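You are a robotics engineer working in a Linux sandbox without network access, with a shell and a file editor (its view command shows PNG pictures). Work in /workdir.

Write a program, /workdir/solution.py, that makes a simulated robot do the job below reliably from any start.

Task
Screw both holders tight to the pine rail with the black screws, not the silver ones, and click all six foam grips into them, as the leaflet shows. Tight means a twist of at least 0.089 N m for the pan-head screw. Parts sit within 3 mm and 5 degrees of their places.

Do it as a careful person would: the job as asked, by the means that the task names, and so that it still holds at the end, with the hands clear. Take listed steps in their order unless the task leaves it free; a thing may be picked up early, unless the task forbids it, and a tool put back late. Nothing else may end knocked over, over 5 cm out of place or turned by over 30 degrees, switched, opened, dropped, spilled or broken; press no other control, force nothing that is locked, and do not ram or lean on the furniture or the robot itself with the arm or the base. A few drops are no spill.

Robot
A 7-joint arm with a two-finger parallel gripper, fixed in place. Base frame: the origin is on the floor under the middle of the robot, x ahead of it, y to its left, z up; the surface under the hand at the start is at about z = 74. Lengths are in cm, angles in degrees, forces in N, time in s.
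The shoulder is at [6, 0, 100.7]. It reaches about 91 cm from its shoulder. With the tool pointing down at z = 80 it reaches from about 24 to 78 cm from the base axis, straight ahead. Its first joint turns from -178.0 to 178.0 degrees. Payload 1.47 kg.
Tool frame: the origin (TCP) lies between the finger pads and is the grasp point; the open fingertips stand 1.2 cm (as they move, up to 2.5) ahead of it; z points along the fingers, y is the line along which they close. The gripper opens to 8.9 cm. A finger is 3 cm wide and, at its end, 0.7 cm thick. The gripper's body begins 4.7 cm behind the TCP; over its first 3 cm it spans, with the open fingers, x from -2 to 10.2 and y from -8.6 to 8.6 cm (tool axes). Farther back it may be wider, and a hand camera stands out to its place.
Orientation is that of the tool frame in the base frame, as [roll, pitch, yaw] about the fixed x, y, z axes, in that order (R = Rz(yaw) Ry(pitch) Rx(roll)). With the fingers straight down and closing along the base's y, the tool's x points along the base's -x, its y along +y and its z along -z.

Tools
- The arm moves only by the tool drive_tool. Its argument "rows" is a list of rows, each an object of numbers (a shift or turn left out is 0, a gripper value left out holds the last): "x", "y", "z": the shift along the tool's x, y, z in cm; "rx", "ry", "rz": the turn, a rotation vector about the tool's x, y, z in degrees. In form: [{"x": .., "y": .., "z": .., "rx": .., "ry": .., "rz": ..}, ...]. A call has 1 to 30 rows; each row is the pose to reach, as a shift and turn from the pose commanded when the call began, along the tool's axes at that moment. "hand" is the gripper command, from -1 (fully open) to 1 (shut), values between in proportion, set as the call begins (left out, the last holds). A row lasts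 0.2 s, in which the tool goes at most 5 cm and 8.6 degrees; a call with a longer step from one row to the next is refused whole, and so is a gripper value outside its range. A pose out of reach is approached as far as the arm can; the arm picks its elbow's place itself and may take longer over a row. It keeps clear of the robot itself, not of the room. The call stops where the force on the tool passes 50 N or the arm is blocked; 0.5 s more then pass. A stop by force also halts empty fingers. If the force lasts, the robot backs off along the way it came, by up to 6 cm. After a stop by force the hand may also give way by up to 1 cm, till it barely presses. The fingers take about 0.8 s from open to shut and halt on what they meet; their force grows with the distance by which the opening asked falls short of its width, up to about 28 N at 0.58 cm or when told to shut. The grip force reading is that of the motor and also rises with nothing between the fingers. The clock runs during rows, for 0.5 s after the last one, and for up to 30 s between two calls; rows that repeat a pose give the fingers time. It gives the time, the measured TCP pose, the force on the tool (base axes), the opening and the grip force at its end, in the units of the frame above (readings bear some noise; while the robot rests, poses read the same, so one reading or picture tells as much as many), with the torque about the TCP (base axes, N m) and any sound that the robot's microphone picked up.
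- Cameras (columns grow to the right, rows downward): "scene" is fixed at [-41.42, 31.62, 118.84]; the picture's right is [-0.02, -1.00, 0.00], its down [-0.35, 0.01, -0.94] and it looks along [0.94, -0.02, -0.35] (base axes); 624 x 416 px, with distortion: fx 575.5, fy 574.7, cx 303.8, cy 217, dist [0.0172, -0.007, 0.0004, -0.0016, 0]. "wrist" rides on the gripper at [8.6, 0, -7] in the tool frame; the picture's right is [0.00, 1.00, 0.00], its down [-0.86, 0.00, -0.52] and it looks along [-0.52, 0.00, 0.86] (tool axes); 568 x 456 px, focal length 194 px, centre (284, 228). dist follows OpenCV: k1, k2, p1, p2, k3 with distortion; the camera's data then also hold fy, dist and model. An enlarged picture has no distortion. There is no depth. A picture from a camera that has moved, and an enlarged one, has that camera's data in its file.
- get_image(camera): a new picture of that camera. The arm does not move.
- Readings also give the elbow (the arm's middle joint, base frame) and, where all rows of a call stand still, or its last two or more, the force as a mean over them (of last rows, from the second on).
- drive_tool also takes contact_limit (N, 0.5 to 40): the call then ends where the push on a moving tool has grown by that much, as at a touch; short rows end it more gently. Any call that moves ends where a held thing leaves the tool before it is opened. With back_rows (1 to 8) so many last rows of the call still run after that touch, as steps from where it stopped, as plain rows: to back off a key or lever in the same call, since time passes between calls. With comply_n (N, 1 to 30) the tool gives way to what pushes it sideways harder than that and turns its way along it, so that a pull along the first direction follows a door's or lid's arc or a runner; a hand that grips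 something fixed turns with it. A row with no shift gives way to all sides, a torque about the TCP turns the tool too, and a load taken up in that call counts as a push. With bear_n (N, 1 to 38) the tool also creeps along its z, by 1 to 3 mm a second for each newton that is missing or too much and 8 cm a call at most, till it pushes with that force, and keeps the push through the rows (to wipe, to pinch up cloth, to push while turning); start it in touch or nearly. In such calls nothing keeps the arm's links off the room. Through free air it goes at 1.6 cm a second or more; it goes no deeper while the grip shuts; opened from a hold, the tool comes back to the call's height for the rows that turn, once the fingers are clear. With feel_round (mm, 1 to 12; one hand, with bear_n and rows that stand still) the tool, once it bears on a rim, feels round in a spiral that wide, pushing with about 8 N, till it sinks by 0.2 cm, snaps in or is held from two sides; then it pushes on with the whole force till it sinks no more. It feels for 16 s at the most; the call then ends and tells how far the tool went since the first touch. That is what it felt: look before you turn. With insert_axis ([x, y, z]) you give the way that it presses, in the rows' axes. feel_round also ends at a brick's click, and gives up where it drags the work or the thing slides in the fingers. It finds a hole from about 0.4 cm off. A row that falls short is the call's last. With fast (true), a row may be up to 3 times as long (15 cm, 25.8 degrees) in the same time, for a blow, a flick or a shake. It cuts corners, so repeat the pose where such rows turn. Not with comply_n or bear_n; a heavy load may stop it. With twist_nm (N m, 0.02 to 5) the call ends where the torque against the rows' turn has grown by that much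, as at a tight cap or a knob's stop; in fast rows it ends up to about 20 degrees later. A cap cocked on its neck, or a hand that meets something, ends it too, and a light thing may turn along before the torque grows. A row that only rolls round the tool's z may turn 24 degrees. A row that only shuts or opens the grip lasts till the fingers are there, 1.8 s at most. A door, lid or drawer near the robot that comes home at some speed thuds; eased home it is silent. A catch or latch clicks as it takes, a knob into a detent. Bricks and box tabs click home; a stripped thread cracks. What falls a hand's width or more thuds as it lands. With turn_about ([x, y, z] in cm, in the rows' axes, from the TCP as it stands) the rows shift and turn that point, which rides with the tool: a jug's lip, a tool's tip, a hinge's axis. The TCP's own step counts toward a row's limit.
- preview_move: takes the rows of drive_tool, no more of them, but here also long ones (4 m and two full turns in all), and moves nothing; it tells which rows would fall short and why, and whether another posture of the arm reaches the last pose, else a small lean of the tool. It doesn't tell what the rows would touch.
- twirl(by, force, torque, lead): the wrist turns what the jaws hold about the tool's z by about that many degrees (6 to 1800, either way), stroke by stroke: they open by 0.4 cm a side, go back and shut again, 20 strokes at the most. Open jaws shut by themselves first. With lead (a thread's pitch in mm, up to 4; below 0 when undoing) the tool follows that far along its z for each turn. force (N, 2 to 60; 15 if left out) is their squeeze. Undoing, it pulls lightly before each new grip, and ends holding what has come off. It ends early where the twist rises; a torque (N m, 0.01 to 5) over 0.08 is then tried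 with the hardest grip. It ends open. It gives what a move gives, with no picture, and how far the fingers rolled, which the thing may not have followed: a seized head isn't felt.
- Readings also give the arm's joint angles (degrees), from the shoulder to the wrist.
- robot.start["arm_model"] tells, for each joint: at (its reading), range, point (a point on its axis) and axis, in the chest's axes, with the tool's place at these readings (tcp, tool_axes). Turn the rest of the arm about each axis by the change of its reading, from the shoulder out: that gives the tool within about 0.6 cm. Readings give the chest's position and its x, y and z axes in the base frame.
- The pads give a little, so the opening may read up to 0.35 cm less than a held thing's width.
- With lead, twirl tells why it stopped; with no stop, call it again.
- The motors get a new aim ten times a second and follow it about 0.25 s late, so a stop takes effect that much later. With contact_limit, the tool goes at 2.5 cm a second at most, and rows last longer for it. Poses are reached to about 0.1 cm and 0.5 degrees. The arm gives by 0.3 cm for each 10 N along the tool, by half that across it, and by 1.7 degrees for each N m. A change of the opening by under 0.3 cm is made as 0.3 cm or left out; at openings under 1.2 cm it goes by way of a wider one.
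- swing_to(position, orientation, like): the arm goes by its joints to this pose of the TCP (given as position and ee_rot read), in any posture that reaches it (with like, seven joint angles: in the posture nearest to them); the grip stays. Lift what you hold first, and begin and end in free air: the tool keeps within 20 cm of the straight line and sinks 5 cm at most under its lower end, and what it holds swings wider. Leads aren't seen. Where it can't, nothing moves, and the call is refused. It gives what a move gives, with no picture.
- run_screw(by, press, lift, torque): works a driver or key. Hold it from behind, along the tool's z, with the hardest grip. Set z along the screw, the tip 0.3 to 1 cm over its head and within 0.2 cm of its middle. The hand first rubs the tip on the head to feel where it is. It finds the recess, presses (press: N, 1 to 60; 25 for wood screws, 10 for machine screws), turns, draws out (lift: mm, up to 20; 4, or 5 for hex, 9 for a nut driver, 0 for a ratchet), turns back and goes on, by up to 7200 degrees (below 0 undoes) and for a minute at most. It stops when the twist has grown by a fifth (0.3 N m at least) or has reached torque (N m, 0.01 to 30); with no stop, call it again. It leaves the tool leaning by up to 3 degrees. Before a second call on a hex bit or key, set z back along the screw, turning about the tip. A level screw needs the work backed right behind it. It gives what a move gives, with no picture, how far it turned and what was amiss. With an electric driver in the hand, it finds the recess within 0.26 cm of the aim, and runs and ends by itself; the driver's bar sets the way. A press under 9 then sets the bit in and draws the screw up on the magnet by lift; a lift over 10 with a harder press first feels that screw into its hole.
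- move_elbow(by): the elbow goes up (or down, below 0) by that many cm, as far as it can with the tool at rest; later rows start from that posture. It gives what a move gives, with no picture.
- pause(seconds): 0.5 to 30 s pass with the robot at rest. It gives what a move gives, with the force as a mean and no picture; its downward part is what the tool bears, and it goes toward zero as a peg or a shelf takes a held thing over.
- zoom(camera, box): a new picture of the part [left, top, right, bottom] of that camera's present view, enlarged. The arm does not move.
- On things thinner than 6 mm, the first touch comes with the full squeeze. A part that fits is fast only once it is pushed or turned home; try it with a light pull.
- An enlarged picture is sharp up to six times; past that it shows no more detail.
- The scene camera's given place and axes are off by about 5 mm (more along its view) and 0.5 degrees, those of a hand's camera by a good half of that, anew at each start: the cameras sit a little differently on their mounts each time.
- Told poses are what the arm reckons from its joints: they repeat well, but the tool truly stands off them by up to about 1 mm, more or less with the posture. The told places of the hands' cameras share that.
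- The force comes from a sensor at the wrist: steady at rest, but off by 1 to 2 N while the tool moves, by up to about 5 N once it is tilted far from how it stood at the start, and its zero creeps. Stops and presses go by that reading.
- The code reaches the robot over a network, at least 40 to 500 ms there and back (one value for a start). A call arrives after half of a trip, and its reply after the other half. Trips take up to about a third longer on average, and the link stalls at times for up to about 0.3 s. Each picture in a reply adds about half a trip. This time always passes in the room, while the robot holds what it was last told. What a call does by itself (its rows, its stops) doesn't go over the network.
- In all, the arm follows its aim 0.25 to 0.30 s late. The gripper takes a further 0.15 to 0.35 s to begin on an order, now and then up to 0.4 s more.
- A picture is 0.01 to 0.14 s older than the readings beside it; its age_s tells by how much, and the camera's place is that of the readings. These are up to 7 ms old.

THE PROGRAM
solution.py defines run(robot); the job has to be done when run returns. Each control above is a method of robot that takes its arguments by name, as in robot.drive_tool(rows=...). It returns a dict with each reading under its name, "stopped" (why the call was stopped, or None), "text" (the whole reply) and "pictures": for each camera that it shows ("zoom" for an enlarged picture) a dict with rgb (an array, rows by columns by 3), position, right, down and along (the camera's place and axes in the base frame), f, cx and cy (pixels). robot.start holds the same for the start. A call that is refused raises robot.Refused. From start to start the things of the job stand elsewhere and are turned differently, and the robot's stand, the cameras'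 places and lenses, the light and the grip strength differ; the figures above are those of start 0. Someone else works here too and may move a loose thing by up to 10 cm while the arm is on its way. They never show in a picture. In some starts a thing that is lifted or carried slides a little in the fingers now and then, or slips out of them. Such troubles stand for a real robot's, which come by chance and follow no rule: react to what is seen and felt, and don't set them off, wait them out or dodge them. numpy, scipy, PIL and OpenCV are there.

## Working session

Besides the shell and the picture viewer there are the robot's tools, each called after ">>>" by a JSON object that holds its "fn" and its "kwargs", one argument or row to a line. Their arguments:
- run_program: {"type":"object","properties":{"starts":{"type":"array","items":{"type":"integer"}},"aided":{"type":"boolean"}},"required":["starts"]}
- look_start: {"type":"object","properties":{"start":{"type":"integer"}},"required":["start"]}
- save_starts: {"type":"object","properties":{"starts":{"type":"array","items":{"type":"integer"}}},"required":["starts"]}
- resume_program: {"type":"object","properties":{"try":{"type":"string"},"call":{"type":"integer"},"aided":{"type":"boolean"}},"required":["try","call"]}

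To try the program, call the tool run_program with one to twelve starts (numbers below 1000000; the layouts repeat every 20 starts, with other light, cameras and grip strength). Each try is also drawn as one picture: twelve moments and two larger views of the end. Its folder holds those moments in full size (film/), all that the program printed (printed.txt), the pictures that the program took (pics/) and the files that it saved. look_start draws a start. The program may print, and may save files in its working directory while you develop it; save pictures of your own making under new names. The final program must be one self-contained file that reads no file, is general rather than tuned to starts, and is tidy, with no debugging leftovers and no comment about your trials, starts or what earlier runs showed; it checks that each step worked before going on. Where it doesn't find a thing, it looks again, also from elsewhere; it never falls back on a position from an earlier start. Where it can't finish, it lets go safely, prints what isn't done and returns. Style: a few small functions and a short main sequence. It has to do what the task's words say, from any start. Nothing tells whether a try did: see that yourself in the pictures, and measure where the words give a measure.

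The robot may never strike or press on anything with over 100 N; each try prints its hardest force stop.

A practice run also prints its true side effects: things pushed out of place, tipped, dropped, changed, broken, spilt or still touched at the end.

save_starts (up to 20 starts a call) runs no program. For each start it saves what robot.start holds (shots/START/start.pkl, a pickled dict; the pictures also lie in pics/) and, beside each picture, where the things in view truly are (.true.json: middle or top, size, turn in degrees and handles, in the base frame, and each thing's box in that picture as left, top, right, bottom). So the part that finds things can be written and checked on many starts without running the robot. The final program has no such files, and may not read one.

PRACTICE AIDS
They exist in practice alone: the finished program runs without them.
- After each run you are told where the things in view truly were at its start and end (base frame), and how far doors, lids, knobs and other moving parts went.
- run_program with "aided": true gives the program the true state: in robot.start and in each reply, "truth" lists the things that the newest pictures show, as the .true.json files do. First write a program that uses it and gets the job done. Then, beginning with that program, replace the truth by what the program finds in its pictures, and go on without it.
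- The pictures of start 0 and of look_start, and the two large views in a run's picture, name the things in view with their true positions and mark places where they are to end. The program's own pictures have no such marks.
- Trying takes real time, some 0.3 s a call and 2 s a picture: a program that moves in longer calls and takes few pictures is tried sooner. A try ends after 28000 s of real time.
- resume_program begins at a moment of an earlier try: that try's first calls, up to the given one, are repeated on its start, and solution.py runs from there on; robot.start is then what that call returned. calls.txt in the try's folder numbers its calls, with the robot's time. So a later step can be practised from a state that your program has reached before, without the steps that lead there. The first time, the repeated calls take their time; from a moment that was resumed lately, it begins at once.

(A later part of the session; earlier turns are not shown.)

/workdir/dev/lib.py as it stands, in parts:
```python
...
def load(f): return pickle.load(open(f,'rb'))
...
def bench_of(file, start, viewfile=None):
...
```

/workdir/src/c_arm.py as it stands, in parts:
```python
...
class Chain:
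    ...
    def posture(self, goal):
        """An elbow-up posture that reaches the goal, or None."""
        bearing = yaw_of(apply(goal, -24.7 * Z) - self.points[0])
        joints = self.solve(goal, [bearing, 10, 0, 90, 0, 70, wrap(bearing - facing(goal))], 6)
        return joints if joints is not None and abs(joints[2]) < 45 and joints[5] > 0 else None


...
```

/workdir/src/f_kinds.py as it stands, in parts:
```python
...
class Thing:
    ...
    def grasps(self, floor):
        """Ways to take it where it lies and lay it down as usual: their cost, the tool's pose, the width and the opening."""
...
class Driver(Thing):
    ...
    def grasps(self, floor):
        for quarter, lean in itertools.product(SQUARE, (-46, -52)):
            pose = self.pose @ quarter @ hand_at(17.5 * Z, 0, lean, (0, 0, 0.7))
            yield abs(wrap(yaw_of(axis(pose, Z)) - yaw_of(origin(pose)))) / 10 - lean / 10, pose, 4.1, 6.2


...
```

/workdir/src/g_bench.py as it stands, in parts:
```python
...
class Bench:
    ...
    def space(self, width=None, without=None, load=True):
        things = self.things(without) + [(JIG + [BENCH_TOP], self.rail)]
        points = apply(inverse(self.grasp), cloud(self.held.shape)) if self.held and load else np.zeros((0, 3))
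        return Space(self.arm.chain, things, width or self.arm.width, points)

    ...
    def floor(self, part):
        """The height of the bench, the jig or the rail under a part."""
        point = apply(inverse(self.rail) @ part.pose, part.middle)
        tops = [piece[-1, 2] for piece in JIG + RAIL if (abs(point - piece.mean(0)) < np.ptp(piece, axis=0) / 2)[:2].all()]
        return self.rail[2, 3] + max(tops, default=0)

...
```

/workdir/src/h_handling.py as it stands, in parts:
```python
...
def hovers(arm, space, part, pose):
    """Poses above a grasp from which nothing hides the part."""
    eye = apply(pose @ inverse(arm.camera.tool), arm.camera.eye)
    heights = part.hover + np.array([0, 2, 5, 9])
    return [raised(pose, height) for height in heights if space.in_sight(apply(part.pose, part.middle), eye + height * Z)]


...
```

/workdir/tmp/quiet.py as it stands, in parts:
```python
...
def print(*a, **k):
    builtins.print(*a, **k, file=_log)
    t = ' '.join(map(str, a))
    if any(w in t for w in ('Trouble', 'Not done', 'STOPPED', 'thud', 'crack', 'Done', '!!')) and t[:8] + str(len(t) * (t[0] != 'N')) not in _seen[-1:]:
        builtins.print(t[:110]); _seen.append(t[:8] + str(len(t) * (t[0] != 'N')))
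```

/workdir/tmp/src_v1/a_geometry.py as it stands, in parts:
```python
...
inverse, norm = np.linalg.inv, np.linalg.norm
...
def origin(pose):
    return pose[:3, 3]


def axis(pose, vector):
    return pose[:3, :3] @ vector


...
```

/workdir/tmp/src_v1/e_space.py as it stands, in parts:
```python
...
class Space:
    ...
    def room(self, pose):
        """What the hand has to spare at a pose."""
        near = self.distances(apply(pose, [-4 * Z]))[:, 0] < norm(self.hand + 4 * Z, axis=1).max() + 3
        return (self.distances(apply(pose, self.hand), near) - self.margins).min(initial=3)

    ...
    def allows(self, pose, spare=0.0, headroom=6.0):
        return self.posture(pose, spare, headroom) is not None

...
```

```bash
cd /workdir && cat src/i_job.py
```

```text
# ---------------------------------------------------------------- the job

TIGHT = 0.089  # N m
MOST_LEAN = 53  # of the fingers to the screwdriver; with more, its tip leaves the picture


def look_over(bench):
    """Find the rail and the loose things; where one is missing, look again from elsewhere."""
    if not bench.arm.mount.any():
        bench.find_rail()
    for aside in (0, 4, -4):
        bench.survey(aside)
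        if len(bench.loose + bench.fitted) == Driver.count + Holder.count + Foam.count + Screw.count:
            return


def clear_jig(bench):
    """Fetch the screws that lie too close to the rail to be reached once the holders are on."""
    for part in bench.loose:
        if isinstance(part, Screw) and (abs(origin(inverse(bench.rail) @ part.pose)) < (31, 9, 9)).all():
            bench.inspect(part)
            take(bench, part)
            lay_out(bench, part.pose)


def count_as_fitted(bench, part, pose):
    part.pose = pose
    bench.loose.remove(part)
    bench.fitted.append(part)


def fitted_at(bench, place):
    return next((part for part in bench.fitted if gap(part.pose, place) < 1), None)


def count_as_loose(bench, part):
    bench.fitted.remove(part)
    bench.loose.append(part)


def on_holder(bench, number, x, height):
    """An upright pose on the left (0) or right (1) holder, `x` to the right of its middle."""
    pose = bench.fitted[number].pose
    return pose @ SQUARE[int(axis(pose, X) @ axis(bench.rail, X) < 0)] @ shift((x, 0, height))


def sight_holder(bench, number, place):
    """The rail has play in its jig: see where a holder is now, and return where a place on it has gone."""
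    holder = bench.fitted[number]
    before = holder.pose
    if not bench.fit(holder, [bench.arm.look(origin(place), 7)], [before], holder.seated, 0.5):
        raise Trouble('a holder is not where it was seated')
    return holder.pose @ inverse(before) @ place


def feel_home(bench, place, hover, slack, stride):
    """Lower the held part into its place; while it rests on the rim, try again on a spiral round it."""
    arm = bench.arm
    for count in range(16):
        aim = shift(stride * np.sqrt(count) * heading(137.5 * count)) @ place @ bench.grasp
        arm.move(raised(aim, hover), step=0.5, rest=1)
        check_grip(bench)
        above = lower(arm, aim, 2.5, 0.2)
        DEBUG('home', count, origin(inverse(place) @ arm.pose @ inverse(bench.grasp))[:2], above)
        if above < slack * min(0.55 + count / 10, 1):
            return check_grip(bench)
        arm.move(raised(aim, hover), step=0.5)
    raise Trouble(f'the {bench.held.name} does not sink into its place')


def set_in_recess(bench, recess):
    """Put the held holder into a recess, aiming by the pilot hole on the camera's side."""
    arm = bench.arm
    place = carry(bench, handy(bench, [recess @ half for half in SQUARE[:2]]), (0, -3.6, 1.3))
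    look_in_hand(bench, 0.7)
    hole = max((place @ shift(x * X) for x in HOLE_AT), key=lambda hole: origin(hole) @ axis(arm.pose, X))
    off, match = slide_outline(arm.look(origin(hole), 2.5), PILOT_HOLE, hole, 0.6, 1)
    DEBUG('slide', bench, PILOT_HOLE, hole, off, match)
    place = shift(off * (match > 0.6)) @ place
    arm.move(raised(place @ bench.grasp, 1.3), step=1)
    feel_home(bench, place, 0.8, 0.12, 0.03)
    release(bench)
    return place


def seat_holder(bench, number):
    recess = bench.rail @ shift((HOLDER_AT[number], 0, SEAT))
    holder = nearest(bench, Holder, recess)
    upright = bench.inspect(holder)
    for _ in range(5):
        take(bench, holder)
        if not upright:
            lay_out(bench, recess)
            upright = bench.inspect(holder)
            continue
        place = set_in_recess(bench, recess)
        if not bench.fit(holder, bench.two_views(holder), [place], holder.set_down, 1):
            break
        corners = apply(inverse(place) @ holder.pose, HOLDER[0]) - HOLDER[0]
        DEBUG('seated', corners[::2, 2], origin(inverse(recess) @ holder.pose))
        if abs(corners).max() < 0.45 and np.ptp(corners[:, 2]) < 0.2 and corners[:, 2].mean() < 0.16:
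            holder.shape = SUNK_HOLDER
            return count_as_fitted(bench, holder, level([*holder.pose[:2, 3], recess[2, 3]], holder.yaw()))
    raise Trouble('a holder does not lie flat in its recess')


def facing_holder(bench, point, x, twists):
    """Upright poses at the end `x` of a holder, the fingers pointing at it or, by a twist, away from the robot."""
    away = yaw_of(axis(bench.rail, Y)) - yaw_of(axis(bench.grasp, Z))
    return [level(point, away + np.sign(x) * (90 - twist)) for twist in twists]


def gather(bench, part, spot):
    """Pinch up a part that lies astray about a spot on a dark holder. Returns False if what is there holds fast."""
    arm, bench.held = bench.arm, None
    height = 1.5 * part.radius
    for clearance in (0.25, 0.15, 0.05):
        bench.back_out()
        arm.grip(2.4 * part.radius)
        over = bench.travel(*(spot @ hand_at(height * Z, yaw, 0, fingertip(0) * Z) for yaw in (0, 180)))
        lower(arm, raised(over, clearance - height))
        if arm.grip(0) > 0.15:
            grasp = inverse(spot @ part.rests[0]) @ arm.pose
            if arm.move(raised(arm.pose, 0.6), step=0.06, contact_limit=5):
                arm.grip(2.4 * part.radius)
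                return False
            bench.held, bench.grasp, bench.span = part, grasp, arm.width + part.squash / 2
            break
    return True


def gather_screw(bench, screw, number, x):
    return gather(bench, screw, on_holder(bench, number, x + 0.3 * np.sign(x), TAB))


def find_head(bench, place):
    """How far the head of a standing screw is from its place, or None if it is not seen there."""
    off, match = slide_outline(bench.arm.look(origin(place), 2), SCREW_HEAD, place, 0.3, 0)
    DEBUG('slide', bench, SCREW_HEAD, place, off, match)
    return off if match > 0.18 else None


def start_screw(bench, number, x):
    """Stand a screw in its hole."""
    head = on_holder(bench, number, x, SCREW_TIP)
    take_for_fitting(bench, Screw, head)
    screw = bench.held
    place = carry(bench, facing_holder(bench, origin(head), x, range(0, 61, 6)), (0, -7.5, 1.3))
    look_in_hand(bench)
    place = sight_holder(bench, number, place)
    bench.arm.move(raised(place @ bench.grasp, 1.3), step=1)
    try:
        feel_home(bench, place, 0.9, 0.3, 0.06)
        release(bench)
        if find_head(bench, place) is None:
            raise Trouble('a screw does not stand upright in its hole')
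    except Trouble:
        if not bench.held or bench.arm.width < 0.15:
            gather_screw(bench, screw, number, x)
        raise
    count_as_fitted(bench, screw, place)


def find_tip(bench):
    """See where the tip of the held screwdriver is, and take that as a tilt in the fingers."""
    arm, driver = bench.arm, bench.held
    driver.pose = arm.pose @ inverse(bench.grasp)
    off, match = slide_outline(arm.look(origin(driver.pose), 3), BIT, driver.pose, 1.8, -1)
    DEBUG('slide', bench, BIT, driver.pose, off, match)
    if match < 0.4:
        raise Trouble('the tip of the screwdriver is not in sight')
    lever = origin(driver.pose) - origin(arm.pose)
    tilt = turn(np.degrees(np.cross(lever, off) / (lever @ lever)))
    bench.grasp = inverse(shift(origin(driver.pose) + off) @ tilt @ shift(-origin(driver.pose)) @ driver.pose) @ arm.pose


def sight_driver(bench, number, x):
    """See how the screwdriver sits in the fingers, its tip before a holder's dark side. Returns its place on a screw there."""
    places = facing_holder(bench, origin(on_holder(bench, number, x, SCREW_TIP)), x, (70, 80, 60, 90, 50))
    sighting = (-4 * np.sign(x), -4.5, 5)
    place = carry(bench, places, sighting)
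    look_in_hand(bench, 0.5)
    bench.arm.move(shift(axis(bench.rail, sighting)) @ place @ bench.grasp, rest=1)
    find_tip(bench)
    return place


def bring_driver(bench, number, x):
    """Bring the screwdriver over a hole, and return its pose in the head of a screw that stands there."""
    arm = bench.arm
    if bench.held and bench.grasp[2, 2] > -np.cos(np.radians(MOST_LEAN)):
        put_driver_back(bench)
    if not bench.held:
        driver = nearest(bench, Driver, bench.stand)
        bench.inspect(driver)
        bench.stand = level([*driver.pose[:2, 3], bench.stand[2, 3]], driver.yaw())
        take(bench, driver)
    place = sight_driver(bench, number, x)
    arm.move(shift(axis(bench.rail, (0, -4.5, 3))) @ place @ bench.grasp, raised(place @ bench.grasp, 1.4), step=1.5, rest=1)
    return sight_holder(bench, number, place)


def press(arm, free, sound, force, depth, give):
    """Press down harder and harder, giving way sideways, till a sound is heard or the force or the depth is reached."""
    lowest = arm.pose[2, 3] - depth
    for _ in range(16):
        push = arm.force - free
        DEBUG('pressing', _, arm.pose[2, 3] - lowest - depth, push, arm.torque)
        if sound in arm.heard or push[2] > force or arm.pose[2, 3] < lowest:
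            break
        arm.move(shift([*(give * push[:2]), -0.3]) @ arm.pose, step=0.11, rest=8)


def ease(bench, height, force, torque):
    """Slide the screwdriver's tip up or down to a height, giving way to whatever adds to the wrist's force and torque."""
    arm = bench.arm
    for count in range(40):
        tip, push = arm.pose @ inverse(bench.grasp), arm.force - force
        twist = (arm.torque - torque - np.cross(origin(tip) - origin(arm.pose), push) / 100)[2]
        way = height - tip[2, 3]
        drag = -np.sign(way) * push[2]
        DEBUG('ease', way, push, twist)
        if abs(way) < 0.2:
            return
        free = drag < -2 or drag < 1.5 and abs(twist) < 0.1
        step = np.clip(way, -0.5, 0.3) if free else 0.12 * np.sign(way * (3 - drag))
        back = np.clip(6 * twist, -2, 2) + (-1) ** count * (drag > 1.5)
        arm.move(shift([*np.clip(0.05 * push[:2], -0.15, 0.15), step]) @ tip @ turn(back * Z) @ bench.grasp, rest=3)
        check_grip(bench)
    raise Trouble('the bit sticks')


def run_in(bench, place):
    """Set the bit into a screw and press. Returns whether the clutch has clicked with the head down on the holder."""
    arm, aim = bench.arm, place @ bench.grasp
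    for _ in range(4):
        arm.move(raised(aim, 1), rest=3)
        force, torque, arm.heard = arm.force, arm.torque, ''
        above = lower(arm, aim, 2, 0.4)
        DEBUG('touch', above, origin(inverse(place) @ arm.pose @ inverse(bench.grasp)))
        if gap(arm.pose @ inverse(bench.grasp), raised(place, above)) < 0.13:
            break
    press(arm, force, 'click', 20, 2 + above, 0.015)
    DEBUG('press', arm.pose[2, 3] - aim[2, 3], arm.force - force, arm.torque[2] - torque[2])
    tight = 'click' in arm.heard and arm.pose[2, 3] < aim[2, 3] - 0.85 and arm.torque[2] - torque[2] > TIGHT
    ease(bench, place[2, 3], force, torque)
    arm.move(raised(arm.pose, 2), step=1)
    return tight


def drive_screw(bench, number, x):
    """Drive a screw tight. One that has fallen over, or does not take, is picked off to be stood up anew."""
    head = on_holder(bench, number, x, SCREW_TIP)
    if not fitted_at(bench, head):
        start_screw(bench, number, x)
    screw = fitted_at(bench, head)
    for _ in range(3):
        place = bring_driver(bench, number, x)
        off = find_head(bench, place)
        if off is None and not screw.driven:
            break
        screw.driven = True
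        if run_in(bench, place if off is None else shift(off) @ place):
            return
        DEBUG('!! not tight')
    put_driver_back(bench)
    screw.driven = not gather_screw(bench, screw, number, x)
    if not screw.driven:
        count_as_loose(bench, screw)
    raise Trouble('a screw is not tight')


def stands(bench):
    """Where the screwdriver may go back: where it stood or, if its block has been moved, at a hole seen near there."""
    yield bench.stand
    top, views = raised(bench.stand, BLOCK_TOP), []
    for side in (6, -6):
        bench.travel(*(bench.stand @ bench.grasp @ shift((0, side * part, -back)) for part in (1, 0.3) for back in (19, 23, 15)))
        views.append(bench.arm.look(origin(top), 15))
    for socket, _ in search(views, (top, 12, 12), Socket, [])[:6]:
        x, _, z = apply(inverse(bench.leaflet), origin(socket.pose))
        if abs(x) > 22 or z > 2:
            yield raised(socket.pose, -BLOCK_TOP)


def find_socket(bench):
    """Bring the screwdriver beside the socket of its block, and return the pose in which it is to stand there."""
    for stand in stands(bench):
        goals = [raised(stand @ bench.grasp @ shift((0, side, -3)), 7.5) for side in (2, -2)]
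        if any(map(bench.space().allows, goals)):
            bench.travel(*goals)
            off, match = slide_outline(bench.arm.look(apply(stand, BLOCK_TOP * Z), 2.5), SOCKET, stand, 1, 1)
            DEBUG('socket', off, match)
            if match > 0.52:
                return shift(off) @ stand
    raise Trouble('the block of the screwdriver is not in sight')


def put_driver_back(bench):
    arm = bench.arm
    if bench.held:
        sight_driver(bench, 1, HOLE_AT[1])
        bench.stand = find_socket(bench)
        arm.move(raised(bench.stand @ bench.grasp, 8), step=1, rest=3)
        force, torque = arm.force, arm.torque
        feel_home(bench, raised(bench.stand, 5.2), 1.8, 0.55, 0.25)
        ease(bench, bench.stand[2, 3] + 0.5, force, torque)
        lower(arm, bench.stand @ bench.grasp, 4, 0.2)
        release(bench, 2)


def drop_foam(bench, number, x):
    """Set a foam grip's foot into its pocket, well in the middle, and let it slide down."""
    entry = on_holder(bench, number, x, HOLDER_TOP + 0.8)
    take_for_fitting(bench, Foam, entry)
    foam = bench.held
    bench.tried.add((number, x))
    bench.arm.heard = ''
    entry = sight_holder(bench, number, carry(bench, handy(bench, [entry @ half for half in SQUARE[:2]]), 2.5 * Z))
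    feel_home(bench, entry, 1.8, 0.6, 0.1)
    bench.arm.centre(entry @ bench.grasp)
    DEBUG('entry', origin(inverse(entry) @ bench.arm.pose @ inverse(bench.grasp)), bench.arm.width, bench.arm.squeeze)
    bench.arm.grip(bench.span - foam.squash / 2)
    release(bench)
    bench.loose.remove(foam)


def click_foam(bench, number, x):
    """Press the foam grip in a pocket home with the shut fingers. Returns False if the pocket is empty."""
    arm, top = bench.arm, on_holder(bench, number, x, SLOT_FLOOR + 4.2)
    arm.grip(0)
    hands = (turn(lean * Y) @ hand_at(0 * Z, yaw, 0, fingertip(0) * Z) for lean in (0, -8, 8, -16, 16) for yaw in (90, -90))
    touch = raised(bench.travel(*(raised(top, 4) @ hand for hand in hands)), -4)
    free = arm.rest()
    for _ in range(4):
        above = lower(arm, touch, 4, 0.8)
        DEBUG('top', above)
        if -0.6 < above < 1.5:
            press(arm, free, 'snap', 36, 1 + above, 0.035)
        proud = arm.pose[2, 3] - touch[2, 3]
        arm.move(raised(touch, 4), step=1, rest=1)
        DEBUG('foam', bench, raised(top, -2.1))
        arm.heard = arm.heard.split('pop')[-1]
        if above < -0.6 or 'snap' in arm.heard:
            return above > -0.6
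    if proud > 0.8:
        gather(bench, Foam(top), raised(top, 0.2))
    raise Trouble('a foam grip has not clicked')


def fit_foam(bench, number, x):
    """Fill a pocket, unless a foam grip has already gone into it in an earlier go."""
    if not ((number, x) in bench.tried and click_foam(bench, number, x)):
        drop_foam(bench, number, x)
        if not click_foam(bench, number, x):
            raise Trouble('a foam grip has missed its pocket')
    bench.fitted.append(Foam(on_holder(bench, number, x, SLOT_FLOOR + 2.1)))


def empty_hand(bench):
    """Feel whether the fingers still hold something, and if so put it down."""
    arm, part = bench.arm, bench.held
    if part and grip_part(arm, part, bench.span) > 0.15 and arm.squeeze > 1.5:
        put_driver_back(bench) if isinstance(part, Driver) else lay_out(bench, arm.pose)
    bench.held = None


def withdraw(bench):
    """Put down what the fingers still hold, on the bench if nowhere else, and take the hand away."""
    with contextlib.suppress(Trouble):
        empty_hand(bench)
    if bench.held:
        bench.back_out()
        lay_out(bench, bench.arm.pose)
    if bench.rail is not None:
        bench.travel(bench.rail @ HOME)


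def let_go(bench):
    """Set the held part down gently on whatever is under it."""
    lower(bench.arm, raised(bench.arm.pose, BENCH_HEIGHT - bench.arm.pose[2, 3]))
    release(bench)


def attempt(bench, step, *details):
    """Do a step; after trouble, empty the hand, see where everything lies now and try again."""
    for tries in range(12):
        try:
            if tries:
                bench.back_out()
            if tries and step not in (look_over, withdraw):
                empty_hand(bench)
                look_over(bench)
            step(bench, *details)
            return True
        except (Trouble, bench.arm.robot.Refused) as trouble:
            print(f'Trouble: {trouble}.')
    return False


def run(robot):
    bench = Bench(Arm(robot))
    holes, slots = (list(itertools.product((0, 1), places)) for places in (HOLE_AT, SLOT_AT))
    steps = [(look_over,), (clear_jig,), (seat_holder, 0), (seat_holder, 1)]
    steps += [(step, *hole) for step in (start_screw, drive_screw) for hole in holes] + [(put_driver_back,)]
    steps += [(fit_foam, *slot) for slot in slots]
    while steps and attempt(bench, *steps[0]):
        DEBUG('stage', bench, steps[0][0].__name__, *steps[0][1:])
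        steps.pop(0)
    if not attempt(bench, withdraw) and bench.held:
        let_go(bench)
    for step, *details in steps:
        print('Not done:', step.__name__.replace('_', ' '), *details)
```

```bash
cd /workdir && cat dev/tr.sh dev/mk.sh dev/final.sh dev/lib.py dev/dbg.py; ls runs/092_start41 | head -50; grep -v '^travel\|^scores' runs/092_start41/log.txt | cut -c1-200 | head -70
```

```text
#!/bin/bash
# tr.sh RUN [before]
grep -v "^  ease\|^  scores\|travel off" /workdir/runs/$1/log.txt | cut -c1-150 | grep -B${2:-3} -A1 "Trouble"
#!/bin/bash
cd /workdir && cat src/*.py dev/dbg.py tmp/quiet.py $1 > solution.py && cd tmp && python -c "
import sys; sys.path.insert(0,'/workdir'); import solution"
#!/bin/bash
cd /workdir && cat src/*.py | grep -v "^ *DEBUG(" > solution.py && cd tmp && python -c "
import sys; sys.path.insert(0,'/workdir'); import solution" && cd .. && wc solution.py && awk 'length>125' solution.py | wc -l; python -m pyflakes solution.py 2>&1 | head
import sys, glob, pickle, time
for f in sorted(glob.glob('/workdir/src/*.py')): exec(compile(open(f).read(), f, 'exec'))
np.set_printoptions(precision=2, suppress=True, linewidth=170)
def load(f): return pickle.load(open(f,'rb'))
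def oldview(f, mount=np.zeros(6)):
    d=load(f); T=np.eye(4); T[:3,:3]=d['R']; T[:3,3]=d['p']
    return View(d['pic'],np.array(mount),T,d['rep']['gripper_width'])
def mont(ims, cols, out, scale=1):
    w=max(i.shape[1] for i in ims); h=max(i.shape[0] for i in ims)
    M=np.zeros((h*((len(ims)+cols-1)//cols),w*cols,3),np.uint8)
    for k,i in enumerate(ims):
        if i.ndim==2: i=np.dstack([i]*3)
        M[k//cols*h:k//cols*h+i.shape[0],k%cols*w:k%cols*w+i.shape[1]]=np.clip(i,0,255)
    if scale!=1: M=cv2.resize(M,None,fx=scale,fy=scale,interpolation=cv2.INTER_AREA)
    cv2.imwrite(out,M[...,::-1])
def draw(view, *items, gamma=.6):
    im=np.ascontiguousarray((255*(view.rgb/255.)**gamma).astype(np.uint8))
    for k,(shape,pose) in enumerate(items):
        _,px,n=outline(view,shape,pose,np.ones(im.shape[:2],np.uint8))
        for p in np.round(px).astype(int):
            if 0<=p[0]<im.shape[1] and 0<=p[1]<im.shape[0]: im[p[1],p[0]]=[(255,0,0),(0,255,0),(0,128,255)][k%3]
    return im
M1=np.array([-0.098, 0.058, 0.422, 0.371, -0.016, 0.299])
def view(f):
    d=load(f); v=View(d['picture'],np.zeros(6),d['tool'],d['width']); v.eye=d['eye']; v.axes=d['axes']; return v
def truths(s):
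    T=list(load(f'/workdir/surv/{s}/truth.pkl').values())
    tr=[t for t in T if t['name']=='rack top rail'][0]
    R=level([*tr['centre'][:2],74],tr['yaw'])
    if axis(R,Y)@origin(R)<0: R=R@turn(180*Z)
    return R,T
def rect(v,pose,hx,hy,s,g=1,gamma=.6):
    G=grid(pose,hx,hy,1/s); im=np.ascontiguousarray((255*(sample(v.rgb,v.pixels(G))/255.)**gamma).astype(np.uint8)[::-1]); o=im.copy(); h,w=im.shape[:2]
    for x in np.arange(-(hx//g)*g,hx,g): c=int(round(w//2+x*s)); o[:,c]=(0,255,255) if x else (255,0,0); cv2.putText(o,'%g'%x,(c+2,10),0,.35,(255,255,0))
    for y in np.arange(-(hy//g)*g,hy,g): c=min(h-1,int(round(h//2-y*s))); o[c]=(0,255,255) if y else (255,0,0); cv2.putText(o,'%g'%y,(2,c-2),0,.35,(255,255,0))
    return cv2.addWeighted(im,.6,o,.4,0)
SCORES=[]
import types
def DEBUG(*a): pass
def bench_of(file, start, viewfile=None):
    s = load(file); s = s[3] if isinstance(s, tuple) else s
    st = dict(load(f'/workdir/shots/{start % 20}/start.pkl')); st.update(s['st'])
    b = Bench(Arm(types.SimpleNamespace(start=st))); b.arm.mount = s['mount']; vars(b).update(s['d'])
    for k in ('loose', 'fitted'):
        for n, v in s[k]:
            p = globals()[n](v['pose']); vars(p).update(v); getattr(b, k).append(p)
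    b.held = None if s['held'] is None else b.loose[s['held']]
    if viewfile:
        v = view(viewfile); b.arm.pose, b.arm.width = v.tool, v.width; b.arm.joints = b.arm.chain.posture(v.tool)
    return b


import pickle, time, os
np.set_printoptions(precision=2, suppress=True, linewidth=170)
TRACE = open('trace.txt', 'w', buffering=1)
class Spy:
    seen = {}
    def __init__(s, robot): s.r, s.start, s.Refused, s.calls, s.truth, s.t = robot, robot.start, robot.Refused, 0, robot.start.get('truth', []), 0
    def __getattr__(s, name):
        def call(**k):
            s.calls += 1
            rep = getattr(s.r, name)(**k)
            if rep.get('pictures'): s.truth = rep.get('truth', []); s.seen = dict(s.seen); s.seen[s.calls] = s.truth; s.seen = {k: v for k, v in s.seen.items() if k > s.calls - 45}
            s.t = rep.get('time_s', s.t)
            if 'position' in rep: TRACE.write(f"{s.calls} {name[:5]} {s.t} n{len(k.get('rows', []))} h{k.get('hand', '')!s:.5} c{k.get('contact_limit', '')} p{rep['position']} F{rep['force']} w{rep['gripper_width']} f{rep['finger_force']} {(rep.get('stopped') or '')[:50]}\n")
            for l in rep.get('text', '').split('\n'):
                if l.startswith('heard') and 'heard' not in QUIET: print('   ', s.calls, l)
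            if rep.get('stopped') and not (k.get('contact_limit') and 'push' in rep['stopped'] + 'push' and 'left' not in rep['stopped']): print('   ', s.calls, 'STOPPED', rep['stopped'][:150])
            return rep
        return call
_init, _note = Arm.__init__, Arm.note
def _i(s, robot): _init(s, robot if isinstance(robot, Spy) else Spy(robot))
def _n(s, reply):
    s.rep = reply
    return _note(s, reply)
Arm.__init__, Arm.note = _i, _n
_look = Arm.look
def _l(s, *a):
    s.last = _look(s, *a)
    return s.last
Arm.look = _l
def brief(s, tag=''):
    r = s.rep
    print(tag, r['time_s'], origin(s.pose), 'F', s.force, 'T', r['wrist_torque'], 'w', r['gripper_width'], r['finger_force'], 'q', np.round(r['joint angles']).astype(int))
Arm.brief = brief
def keep(name, view):
    pickle.dump(dict(picture=view.picture, tool=view.tool, width=view.width, eye=view.eye, axes=view.axes), open(name + '.pkl', 'wb'))
    return view
def truth(a, name=None):
    t = a.robot.get_image(camera='wrist').get('truth', [])
    return [x for x in t if name is None or name in x['name']]
def scene_zoom(a, point, k=6):
    v = View(a.robot.get_image(camera='scene')['pictures']['scene'], np.zeros(6), a.pose, a.width)
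    size = np.array([624, 416]); h = size / k / 2
    m = np.clip(v.pixels(np.array(point)), h, size - h)
    a.robot.zoom(camera='scene', box=np.r_[m - h, m + h].round().astype(int).tolist())
def overlay(name, view, *items):
    im = np.ascontiguousarray((255 * (view.rgb / 255.) ** .6).astype(np.uint8))
    for k, (shape, pose) in enumerate(items):
        for p in np.round(outline(view, shape, pose, np.ones(im.shape[:2], np.uint8))[1]).astype(int):
            cv2.circle(im, tuple(p.tolist()), 1, [(255, 0, 0), (0, 255, 0), (0, 128, 255)][k % 3], -1)
    cv2.imwrite(name + '.jpg', im[..., ::-1])
TRUE = dict(Holder=('three-s', 3), Foam=('foam', 0), Screw=('pan-head', -.79), Driver=('electric cross screwdriver', 15.3), Leaflet=('leaflet', 0))
def true_error(bench, part, pose):
    name, z = TRUE[type(part).__name__]
    c = apply(pose, z * Z)
    ts = [t for t in bench.arm.robot.truth if t['name'].startswith(name) and 'yaw' in t]
    if not ts: return ''
    t = min(ts, key=lambda t: norm(t['centre'] - c))
    return f"err {axis(inverse(bench.rail), c - t['centre'])} tilt {t['tilt']} yaw {wrap(t['yaw'] - yaw_of(axis(bench.rail, X)), 180):.0f}"
def state(bench):
    d = {k: v for k, v in vars(bench).items() if k not in ('arm', 'loose', 'fitted', 'held')}
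    st = {k: bench.arm.robot.start[k] for k in ('arm_model', 'chest position')}
    return dict(d=d, st=st, mount=bench.arm.mount, held=bench.loose.index(bench.held) if bench.held in bench.loose else None,
                **{k: [(type(p).__name__, vars(p)) for p in getattr(bench, k)] for k in ('loose', 'fitted')})
def restore(robot, file):
    s = pickle.load(open(file, 'rb')); s = s[3 if len(s) > 3 else 1] if isinstance(s, tuple) else s
    st = dict(robot.drive_tool(rows=[{}])); st.update(s['st']); st['pictures'] = robot.get_image(camera='wrist')['pictures']
    robot.start = st
    b = Bench(Arm(robot)); b.arm.mount = s['mount']; vars(b).update(s['d'])
    for k in ('loose', 'fitted'):
        for n, v in s[k]:
            p = globals()[n](v['pose']); vars(p).update(v); getattr(b, k).append(p)
    b.held = None if s['held'] is None else b.loose[s['held']]
    return b
def DEBUG(tag, *a):
    if tag == 'travel':
        arm, goal, q = a
        if abs(arm.joints - q).max() > 50 or gap(arm.pose, goal) > .4: print('  travel off', arm.robot.calls, round(gap(arm.pose, goal), 2), arm.joints.round(), q.round())
    elif tag == 'survey':
        b, found, views = a
        if b.stand is not None or 1: pickle.dump(([(v.picture, v.tool, v.width) for v in views], state(b), b.arm.robot.seen), open(f'survey{b.arm.robot.calls:04d}.pkl', 'wb')); b.arm.robot.seen = {}
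        print('survey', b.arm.robot.calls, *[k.name[:6] + ' ' + ' '.join('%d,%d' % tuple(origin(inverse(b.rail) @ p.pose)[:2].round()) for p in v) + ';' for k, v in found.items()])
    elif tag == 'fit':
        b, part, pose, share, views = a
        n = b.arm.robot.calls
        for k, v in enumerate(views):
            overlay(f'fit{n:04d}_{k}', v, (part.shape, part.pose), (part.shape, pose))
            if KEEP: keep(f'fit{n:04d}_{k}', v)
        if KEEP: pickle.dump((type(part).__name__, part.pose, pose, state(b)), open(f'pose{n:04d}.pkl', 'wb'))
        d = inverse(part.pose) @ pose
        if 'fit' not in QUIET or share < .5: print('  fit', n, part.name[:6], len(views) if b.held is not part else 'H', round(share, 2), origin(d), turn_of(d).round(), true_error(b, part, pose))
    elif tag == 'stage':
        b = a[0]
        print('STAGE', *a[1:], 'call', b.arm.robot.calls, 'time', b.arm.robot.t, 'cpu', round(time.process_time()))
        pickle.dump(state(b), open(f'stage{b.arm.robot.calls}.pkl', 'wb'))
    elif tag == 'tip':
        b, place = a
        p = b.arm.pose @ inverse(b.grasp)
        overlay(f'tip{b.arm.robot.calls:04d}', keep(f'tip{b.arm.robot.calls:04d}', b.arm.look(origin(p) + Z, 3)), (BIT, p), (SCREW, place))
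    elif tag == 'slide':
        b, shape, pose, off, match = a
        n = b.arm.robot.calls; name = ('tip' if shape is BIT else 'head' if shape is SCREW_HEAD else 'hole') + f'{n:04d}'
        overlay(name, b.arm.last, (shape, pose), (shape, shift(off) @ pose))
        if KEEP: keep(name, b.arm.last); pickle.dump(pose, open('p' + name + '.pkl', 'wb'))
        if 'slide' not in QUIET or match < .33 or norm(off) > .25: print(' ', name, off[:2], round(match, 2))
    elif tag == 'foam':
        b, place = a
        overlay(f'foam{b.arm.robot.calls:04d}', b.arm.look(origin(place) + 2 * Z, 4), (FOAM, place))
        print('  foam', true_error(b, Foam(place), place))
    elif tag not in QUIET: print(' ', tag, *[np.round(x, 2) if isinstance(x, (float, np.floating)) else x for x in a])
QUIET = ['hole']
KEEP = True
SCORES = []
def tr(b, *names):
    T = truth(b.arm)
    for t in T:
        if any(t['name'].startswith(n) for n in names) and 'centre' in t: print('   T', t['name'][:8], apply(inverse(b.rail), t['centre']), t.get('yaw'), t.get('tilt'))
calls.txt
film
film.png
fit0083_0.jpg
fit0083_0.pkl
fit0083_1.jpg
fit0083_1.pkl
fit0086_0.jpg
fit0086_0.pkl
fit0094_0.jpg
fit0094_0.pkl
fit0111_0.jpg
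fit0111_0.pkl
fit0111_1.jpg
fit0111_1.pkl
fit0119_0.jpg
fit0119_0.pkl
fit0119_1.jpg
fit0119_1.pkl
fit0122_0.jpg
fit0122_0.pkl
fit0174_0.jpg
fit0174_0.pkl
fit0174_1.jpg
fit0174_1.pkl
fit0177_0.jpg
fit0177_0.pkl
fit0226_0.jpg
fit0226_0.pkl
fit0226_1.jpg
fit0226_1.pkl
fit0269_0.jpg
fit0269_0.pkl
fit0269_1.jpg
fit0269_1.pkl
fit0315_0.jpg
fit0315_0.pkl
fit0315_1.jpg
fit0315_1.pkl
fit0359_0.jpg
fit0359_0.pkl
fit0359_1.jpg
fit0359_1.pkl
fit0402_0.jpg
fit0402_0.pkl
fit0402_1.jpg
fit0402_1.pkl
fit0445_0.jpg
fit0445_0.pkl
fit0445_1.jpg
  calibrated 18 [ 0.25 -0.12 -0.12  0.12 -0.34 -0.04 -0.83  0.15 -0.03 -0.01] 0.03
  scores leaflet [0.83 0.51]
  scores screwdriver [0.64]
  scores holder [0.84 0.74 0.47]
  scores foam grip [0.86 0.85 0.83 0.83 0.82 0.8 ]
  scores screw [0.86 0.85 0.85 0.83 0.39 0.28]
survey 77 leafle -1,14; screwd 30,12; holder -7,-12 -16,-21; foam g -45,7 -39,-1 -37,7 -49,-10 -28,8 -10,9; screw 14,-12 21,-17 19,-9 26,-20;
STAGE look_over call 77 time 84.0 cpu 6
STAGE clear_jig call 77 time 84.0 cpu 6
  fit 83 holder 2 0.86 [ 0.12 -0.03  0.02] [-0.  0. -0.] err [ 0.07 -0.07 -0.01] tilt 0 yaw -6
  take holder -1.6 0 3.4 5.0 [ 0.  0. -1.]
  fit 86 holder 1 0.97 [ 0.05 -0.    0.  ] [ 0.  0. -0.] err [ 0.03 -0.07 -0.01] tilt 0 yaw -6
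  lowered 0.09
  fit 94 holder H 0.97 [-0.03  0.   -0.01] [-0. -0.  0.] err [ 0.09 -0.11  0.01] tilt 0 yaw 0
  hole0095 [0.06 0.  ] 0.99
  home 0 [0.02 0.01] 0.02
  fit 111 holder 2 0.88 [0.01 0.03 0.02] [0. 0. 0.] err [ 0.03 -0.1  -0.  ] tilt 0 yaw 0
  seated [0.02 0.02 0.04 0.04] [0.01 0.01 0.03]
STAGE seat_holder 0 call 111 time 138.2 cpu 6
  fit 119 holder 2 0.95 [ 0.2  -0.25  0.02] [-0. -0.  0.] err [-0.01 -0.04 -0.01] tilt 0 yaw -8
  take holder -1.6 0 3.4 5.0 [ 0.  0. -1.]
  fit 122 holder 1 0.98 [-0.07 -0.01  0.  ] [ 0. -0.  0.] err [ 0.06 -0.04 -0.01] tilt 0 yaw -8
  lowered -0.0
    129 STOPPED stopped in row 6: the held thing left the tool; the commanded pose is now the measured one
Trouble: stopped in row 6: the held thing left the tool; the commanded pose is now the measured one.
  scores leaflet [0.84 0.5 ]
  scores screwdriver [0.64]
  scores holder [0.81 0.47]
  scores foam grip [0.86 0.85 0.83 0.83 0.82 0.78]
  scores screw [0.85 0.85 0.84 0.84 0.39 0.29]
survey 168 leafle -1,14; screwd 30,12; holder -7,-16; foam g -45,7 -39,-1 -37,7 -49,-10 -28,8 -10,9; screw 14,-12 19,-9 26,-20 21,-17;
  fit 174 holder 2 0.93 [ 0.17 -0.05  0.02] [-0.  0.  1.] err [ 0.07 -0.08 -0.01] tilt 0 yaw -5
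  take holder -1.6 0 3.4 5.0 [ 0.  0. -1.]
  fit 177 holder 1 0.98 [ 0.05 -0.05  0.  ] [-0. -0.  0.] err [ 0.02 -0.02 -0.01] tilt 0 yaw -5
  lowered 0.0
    183 STOPPED stopped in row 2: the held thing left the tool; the commanded pose is now the measured one
Trouble: stopped in row 2: the held thing left the tool; the commanded pose is now the measured one.
  scores leaflet [0.83 0.51]
  scores screwdriver [0.64]
  scores holder [0.59 0.52 0.47]
  scores foam grip [0.86 0.85 0.83 0.82 0.82 0.77 0.5  0.4 ]
  scores screw [0.86 0.85 0.83 0.83 0.37 0.37]
survey 222 leafle -1,14; screwd 30,12; holder -7,-19; foam g -45,7 -39,-1 -37,7 -49,-10 -28,8 -10,9; screw 14,-12 19,-9 21,-17 26,-20;
  fit 226 holder 2 0.82 [ 0.14 -1.79  1.72] [   1. -127. -127.] err [ 0.09 -0.14  0.  ] tilt 90 yaw -1
Trouble: there is no room to take a holder.
  scores leaflet [0.83 0.5 ]
  scores screwdriver [0.64]
  scores holder [0.59 0.52 0.47]
  scores foam grip [0.86 0.84 0.83 0.83 0.82 0.78 0.5  0.39]
  scores screw [0.86 0.85 0.85 0.82 0.37 0.35]
survey 265 leafle -1,14; screwd 30,12; holder -7,-19; foam g -45,7 -39,-1 -37,7 -49,-10 -28,8 -10,9; screw 12,-11 19,-9 21,-17 26,-20;
  fit 269 holder 2 0.81 [ 0.14 -1.78  1.73] [   1. -127. -127.] err [ 0.09 -0.14  0.01] tilt 90 yaw -1
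Trouble: there is no room to take a holder.
  scores leaflet [0.83 0.51]
  scores screwdriver [0.64]
  scores holder [0.59 0.52 0.47]
  scores foam grip [0.86 0.85 0.83 0.83 0.81 0.78 0.52 0.41]
  scores screw [0.86 0.85 0.84 0.81 0.37 0.36]
survey 310 leafle -1,14; screwd 30,12; holder -7,-19; foam g -45,7 -39,-1 -37,7 -49,-10 -28,8 -10,9; screw 12,-11 19,-9 21,-17 26,-20;
  fit 315 holder 2 0.81 [ 0.14 -1.78  1.73] [   1. -127. -127.] err [ 0.08 -0.14  0.  ] tilt 90 yaw -1
Trouble: there is no room to take a holder.
  scores leaflet [0.83 0.5 ]
  scores screwdriver [0.64]
  scores holder [0.59 0.52 0.47]
  scores foam grip [0.86 0.84 0.83 0.83 0.81 0.77 0.49 0.39]
  scores screw [0.86 0.85 0.84 0.81 0.42 0.35]
survey 354 leafle -1,14; screwd 30,12; holder -7,-19; foam g -45,7 -39,-1 -37,7 -49,-10 -28,8 -10,9; screw 14,-12 19,-9 21,-17 26,-20;
  fit 359 holder 2 0.81 [ 0.12 -1.78  1.73] [   1. -127. -127.] err [ 0.1  -0.15  0.  ] tilt 90 yaw -1
Trouble: there is no room to take a holder.
  scores leaflet [0.83 0.5 ]
```

```bash
cd /workdir && cat > tmp/o1.py <<'E'
exec(open('/workdir/dev/lib.py').read())
f='/workdir/runs/092_start41/'
b=bench_of(f+'pose0226.pkl',41,f+'fit0226_1.pkl')
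n,old,new,_=load(f+'pose0226.pkl')
h=[p for p in b.loose if type(p) is Holder][0]; h.pose=new
print(inverse(b.rail)@new); print(b.rail, b.arm.chain.points[0])
G=sorted(h.grasps(b.floor(h)),key=lambda w:w[0])
print(len(G))
for c,pose,w,o in G:
    sp=b.space(o,h)
    print(round(c,1),w,o,axis(inverse(b.rail)@pose,Z),origin(pose),round(sp.room(pose),2),b.arm.chain.posture(pose), sp.allows(pose,-.5,8), len(hovers(b.arm,sp,h,pose)))
E
python tmp/o1.py; grep -B4 -A6 "no room" runs/092_start51/log.txt | cut -c1-160| grep -v scores | head -20
```

```text
[[  1.    -0.    -0.02  -7.47]
 [ -0.02   0.    -1.   -17.6 ]
 [  0.     1.     0.     1.72]
 [  0.     0.     0.     1.  ]]
[[ 0.71  0.71  0.   52.47]
 [-0.71  0.71  0.   35.08]
 [ 0.    0.    1.   73.97]
 [ 0.    0.    0.    1.  ]] [  6.    0.  100.7]
24
4.9 2.9 4.5 [ 0.01  0.5  -0.87] [29.07 26.1  77.  ] 0.49 None False 4
4.9 2.9 4.5 [ 0.01  0.5  -0.87] [29.07 26.1  77.  ] 0.49 None False 4
4.9 2.9 4.5 [ 0.01  0.5  -0.87] [32.66 22.34 77.  ] 0.49 None False 4
4.9 2.9 4.5 [ 0.01  0.5  -0.87] [32.66 22.34 77.  ] 0.49 None False 4
5.3 2.9 4.5 [ 0.01  0.62 -0.79] [28.94 25.98 76.89] 0.41 None False 4
5.3 2.9 4.5 [ 0.01  0.62 -0.79] [32.54 22.22 76.89] 0.41 None False 4
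5.5 2.9 4.5 [ 0.01  0.67 -0.74] [28.89 25.92 76.82] 0.38 None False 4
5.5 2.9 4.5 [ 0.01  0.67 -0.74] [32.48 22.16 76.82] 0.38 None False 4
5.8 2.9 3.5999999999999996 [ 0.01  0.5  -0.87] [29.07 26.1  77.  ] 0.4 None False 4
5.8 2.9 3.5999999999999996 [ 0.01  0.5  -0.87] [29.07 26.1  77.  ] 0.4 None False 4
5.8 2.9 3.5999999999999996 [ 0.01  0.5  -0.87] [32.66 22.34 77.  ] 0.4 None False 4
5.8 2.9 3.5999999999999996 [ 0.01  0.5  -0.87] [32.66 22.34 77.  ] 0.4 None False 4
6.0 2.9 4.5 [ 0.02  0.79 -0.62] [32.35 22.04 76.67] 0.32 None False 4
6.0 2.9 4.5 [ 0.02  0.79 -0.62] [28.76 25.8  76.67] 0.32 None False 4
6.2 2.9 3.5999999999999996 [ 0.01  0.62 -0.79] [28.94 25.98 76.89] 0.32 None False 4
6.2 2.9 3.5999999999999996 [ 0.01  0.62 -0.79] [32.54 22.22 76.89] 0.33 None False 4
6.4 2.9 3.5999999999999996 [ 0.01  0.67 -0.74] [28.89 25.92 76.82] 0.3 None False 4
6.4 2.9 3.5999999999999996 [ 0.01  0.67 -0.74] [32.48 22.16 76.82] 0.3 None False 4
6.5 2.9 4.5 [ 0.02  0.87 -0.5 ] [32.27 21.96 76.51] 0.3 None False 4
6.5 2.9 4.5 [ 0.02  0.87 -0.5 ] [28.67 25.72 76.51] 0.3 None False 4
6.9 2.9 3.5999999999999996 [ 0.02  0.79 -0.62] [32.35 22.04 76.67] 0.26 None False 4
6.9 2.9 3.5999999999999996 [ 0.02  0.79 -0.62] [28.76 25.8  76.67] 0.26 None False 4
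7.4 2.9 3.5999999999999996 [ 0.02  0.87 -0.5 ] [32.27 21.96 76.51] 0.24 None False 4
7.4 2.9 3.5999999999999996 [ 0.02  0.87 -0.5 ] [28.67 25.72 76.51] 0.24 None False 4
  home 2 [-0.09 -0.03] 0.27
  home 3 [ 0.02 -0.05] -0.01
  fit 213 holder 2 0.58 [-0.1   0.02 -0.14] [0. 1. 0.] err [ 0.01  0.06 -0.18] tilt 0 yaw -0
  seated [-0.02 -0.03 -0.26 -0.27] [ 0.05  0.   -0.15]
Trouble: there is no room to take a holder.
survey 250 leafle -6,17; screwd 42,-2; holder 12,0; foam g -10,-22 -35,6 -43,7 -32,-5 -22,-10 -3,11; screw 19,-23 19,-18 33,-22 26,-23;
```

View /workdir/runs/092_start41/film.png

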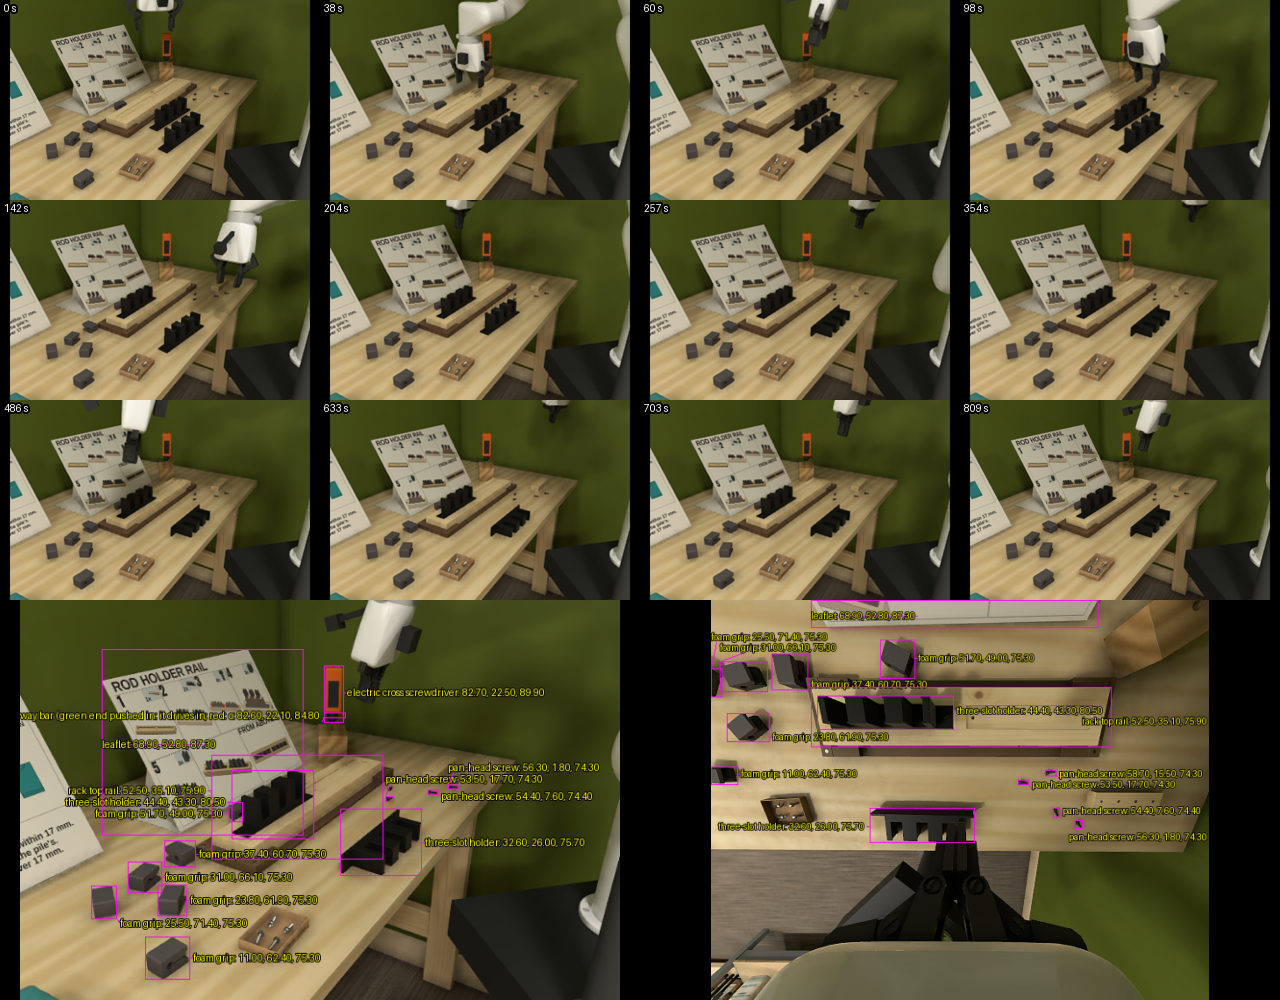

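```bash
cd /workdir && for s in 45 47; do echo == $s; grep -v "^  ease\|^  scores\|travel off" runs/092_start$s/log.txt | cut -c1-130 | grep -B20 -A12 "holder does not sink" | head -48; done
```

```text
== 45
  fit 112 holder 1 0.98 [ 0.02 -0.02 -0.  ] [ 0. -0.  0.] err [-0.02  0.08 -0.05] tilt 0 yaw -4
  lowered 0.02
  fit 121 holder H 0.77 [-0.2 -0.   0. ] [ 0.  0. -0.] err [0.04 0.1  0.28] tilt 4 yaw -0
  hole0122 [ 0.04 -0.02] 0.95
  home 0 [0.05 0.03] 0.75
  home 1 [-0.13 -0.01] 0.19
  home 2 [-0.07  0.06] 0.35
  home 3 [-0.03 -0.06] 0.45
  home 4 [0.1  0.01] 0.4
  home 5 [-0.13  0.03] 0.15
  home 6 [ 0.02 -0.04] 0.44
  home 7 [-0.08  0.12] 0.44
  home 8 [ 0.03 -0.02] 0.24
  home 9 [0.18 0.07] 0.25
  home 10 [0.05 0.03] 0.31
  home 11 [-0.01 -0.11] 0.44
  home 12 [0.08 0.09] 0.33
  home 13 [-0.03 -0.11] 0.54
  home 14 [ 0.07 -0.11] 0.46
  home 15 [-0.15  0.13] 0.44
Trouble: the holder does not sink into its place.
survey 227 leafle -3,19; screwd 34,7; holder 8,-14; foam g -49,14 -17,-17 -8,-23 -37,3 -26,-17 -8,11; screw 46,-23 18,-15 22,-13 -
  fit 235 holder 2 0.96 [-0.09 -0.07  0.01] [0. 0. 0.] err [-0.01  0.   -0.04] tilt 0 yaw 20
  take holder -1.6 0 3.4 5.0 [ 0. -0. -1.]
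  fit 239 holder 1 0.97 [ 0.    0.02 -0.  ] [-0.  0.  0.] err [-0.01  0.02 -0.04] tilt 0 yaw 20
  lowered 0.02
  fit 248 holder H 0.94 [ 0.01 -0.    0.  ] [-0. -0. -0.] err [-0.03  0.03 -0.02] tilt 0 yaw -0
  hole0249 [-0.06  0.02] 0.96
  home 0 [ 0.02 -0.02] 0.29
  home 1 [-0.17 -0.02] 0.28
  home 2 [ 0.05 -0.03] 0.28
  home 3 [-0.05  0.08] -0.01
  fit 272 holder 2 0.92 [-0.03 -0.08 -0.02] [-1.  0.  0.] err [-0.11  0.03 -0.08] tilt 0 yaw -0
== 47
  fit 85 holder 1 0.87 [-0.03  0.   -0.  ] [-0. -0.  0.] err [ 0.02  0.01 -0.05] tilt 0 yaw -48
  lowered -0.07
  fit 94 holder H 0.98 [0.01 0.01 0.  ] [-0. -0. -0.] err [ 0.02 -0.01 -0.1 ] tilt 0 yaw 0
  hole0095 [ 0.   -0.02] 0.99
  home 0 [-0.07  0.01] 0.77
  home 1 [ 0.09 -0.01] 0.81
  home 2 [-0.04  0.  ] 0.68
  home 3 [ 0.   -0.05] 0.67
  home 4 [-0.  0.] 0.77
  home 5 [-0.23 -0.03] 0.64
  home 6 [ 0.08 -0.08] 0.54
  home 7 [-0.09  0.07] 0.57
  home 8 [-0.06 -0.02] 0.41
  home 9 [-0.01  0.05] 0.47
  home 10 [-0.16  0.02] 0.47
  home 11 [ 0.14 -0.06] 0.58
  home 12 [-0.02  0.08] 0.41
  home 13 [-0.16 -0.01] 0.46
  home 14 [-0.01 -0.04] 0.66
  home 15 [-0.15  0.09] 0.46
Trouble: the holder does not sink into its place.
survey 198 leafle 1,17; screwd 36,8; holder -16,-14 10,-18; foam g -11,8 -43,12 -29,10 -36,-5 -39,4 -45,-5; screw 24,-22 40,-7 17,
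  fit 203 holder 2 0.96 [ 0.03 -0.08  0.01] [ 0. -0. -0.] err [ 0.03 -0.11 -0.04] tilt 0 yaw 0
  take holder -1.6 0 3.4 5.0 [-0. -0. -1.]
  fit 206 holder 1 0.91 [-0.06  0.04  0.  ] [0. 0. 0.] err [-0.02 -0.07 -0.04] tilt 0 yaw 0
  lowered -0.07
  fit 215 holder H 0.94 [-0.08 -0.    0.  ] [-0.  0. -0.] err [-0.03 -0.01 -0.01] tilt 1 yaw 0
  hole0216 [-0.04 -0.04] 0.98
  home 0 [ 0.04 -0.03] 0.05
  fit 227 holder 2 0.94 [ 0.02 -0.01 -0.06] [-0.  0. -0.] err [-0.06 -0.05 -0.05] tilt 0 yaw 0
  seated [ 0.05  0.03 -0.04 -0.06] [ 0.06 -0.1  -0.01]
STAGE seat_holder 0 call 227 time 270.6 cpu 10
  fit 236 holder 2 0.96 [-0.27  0.04  0.01] [-0. -0. -0.] err [-0.03 -0.06 -0.03] tilt 0 yaw 20
```

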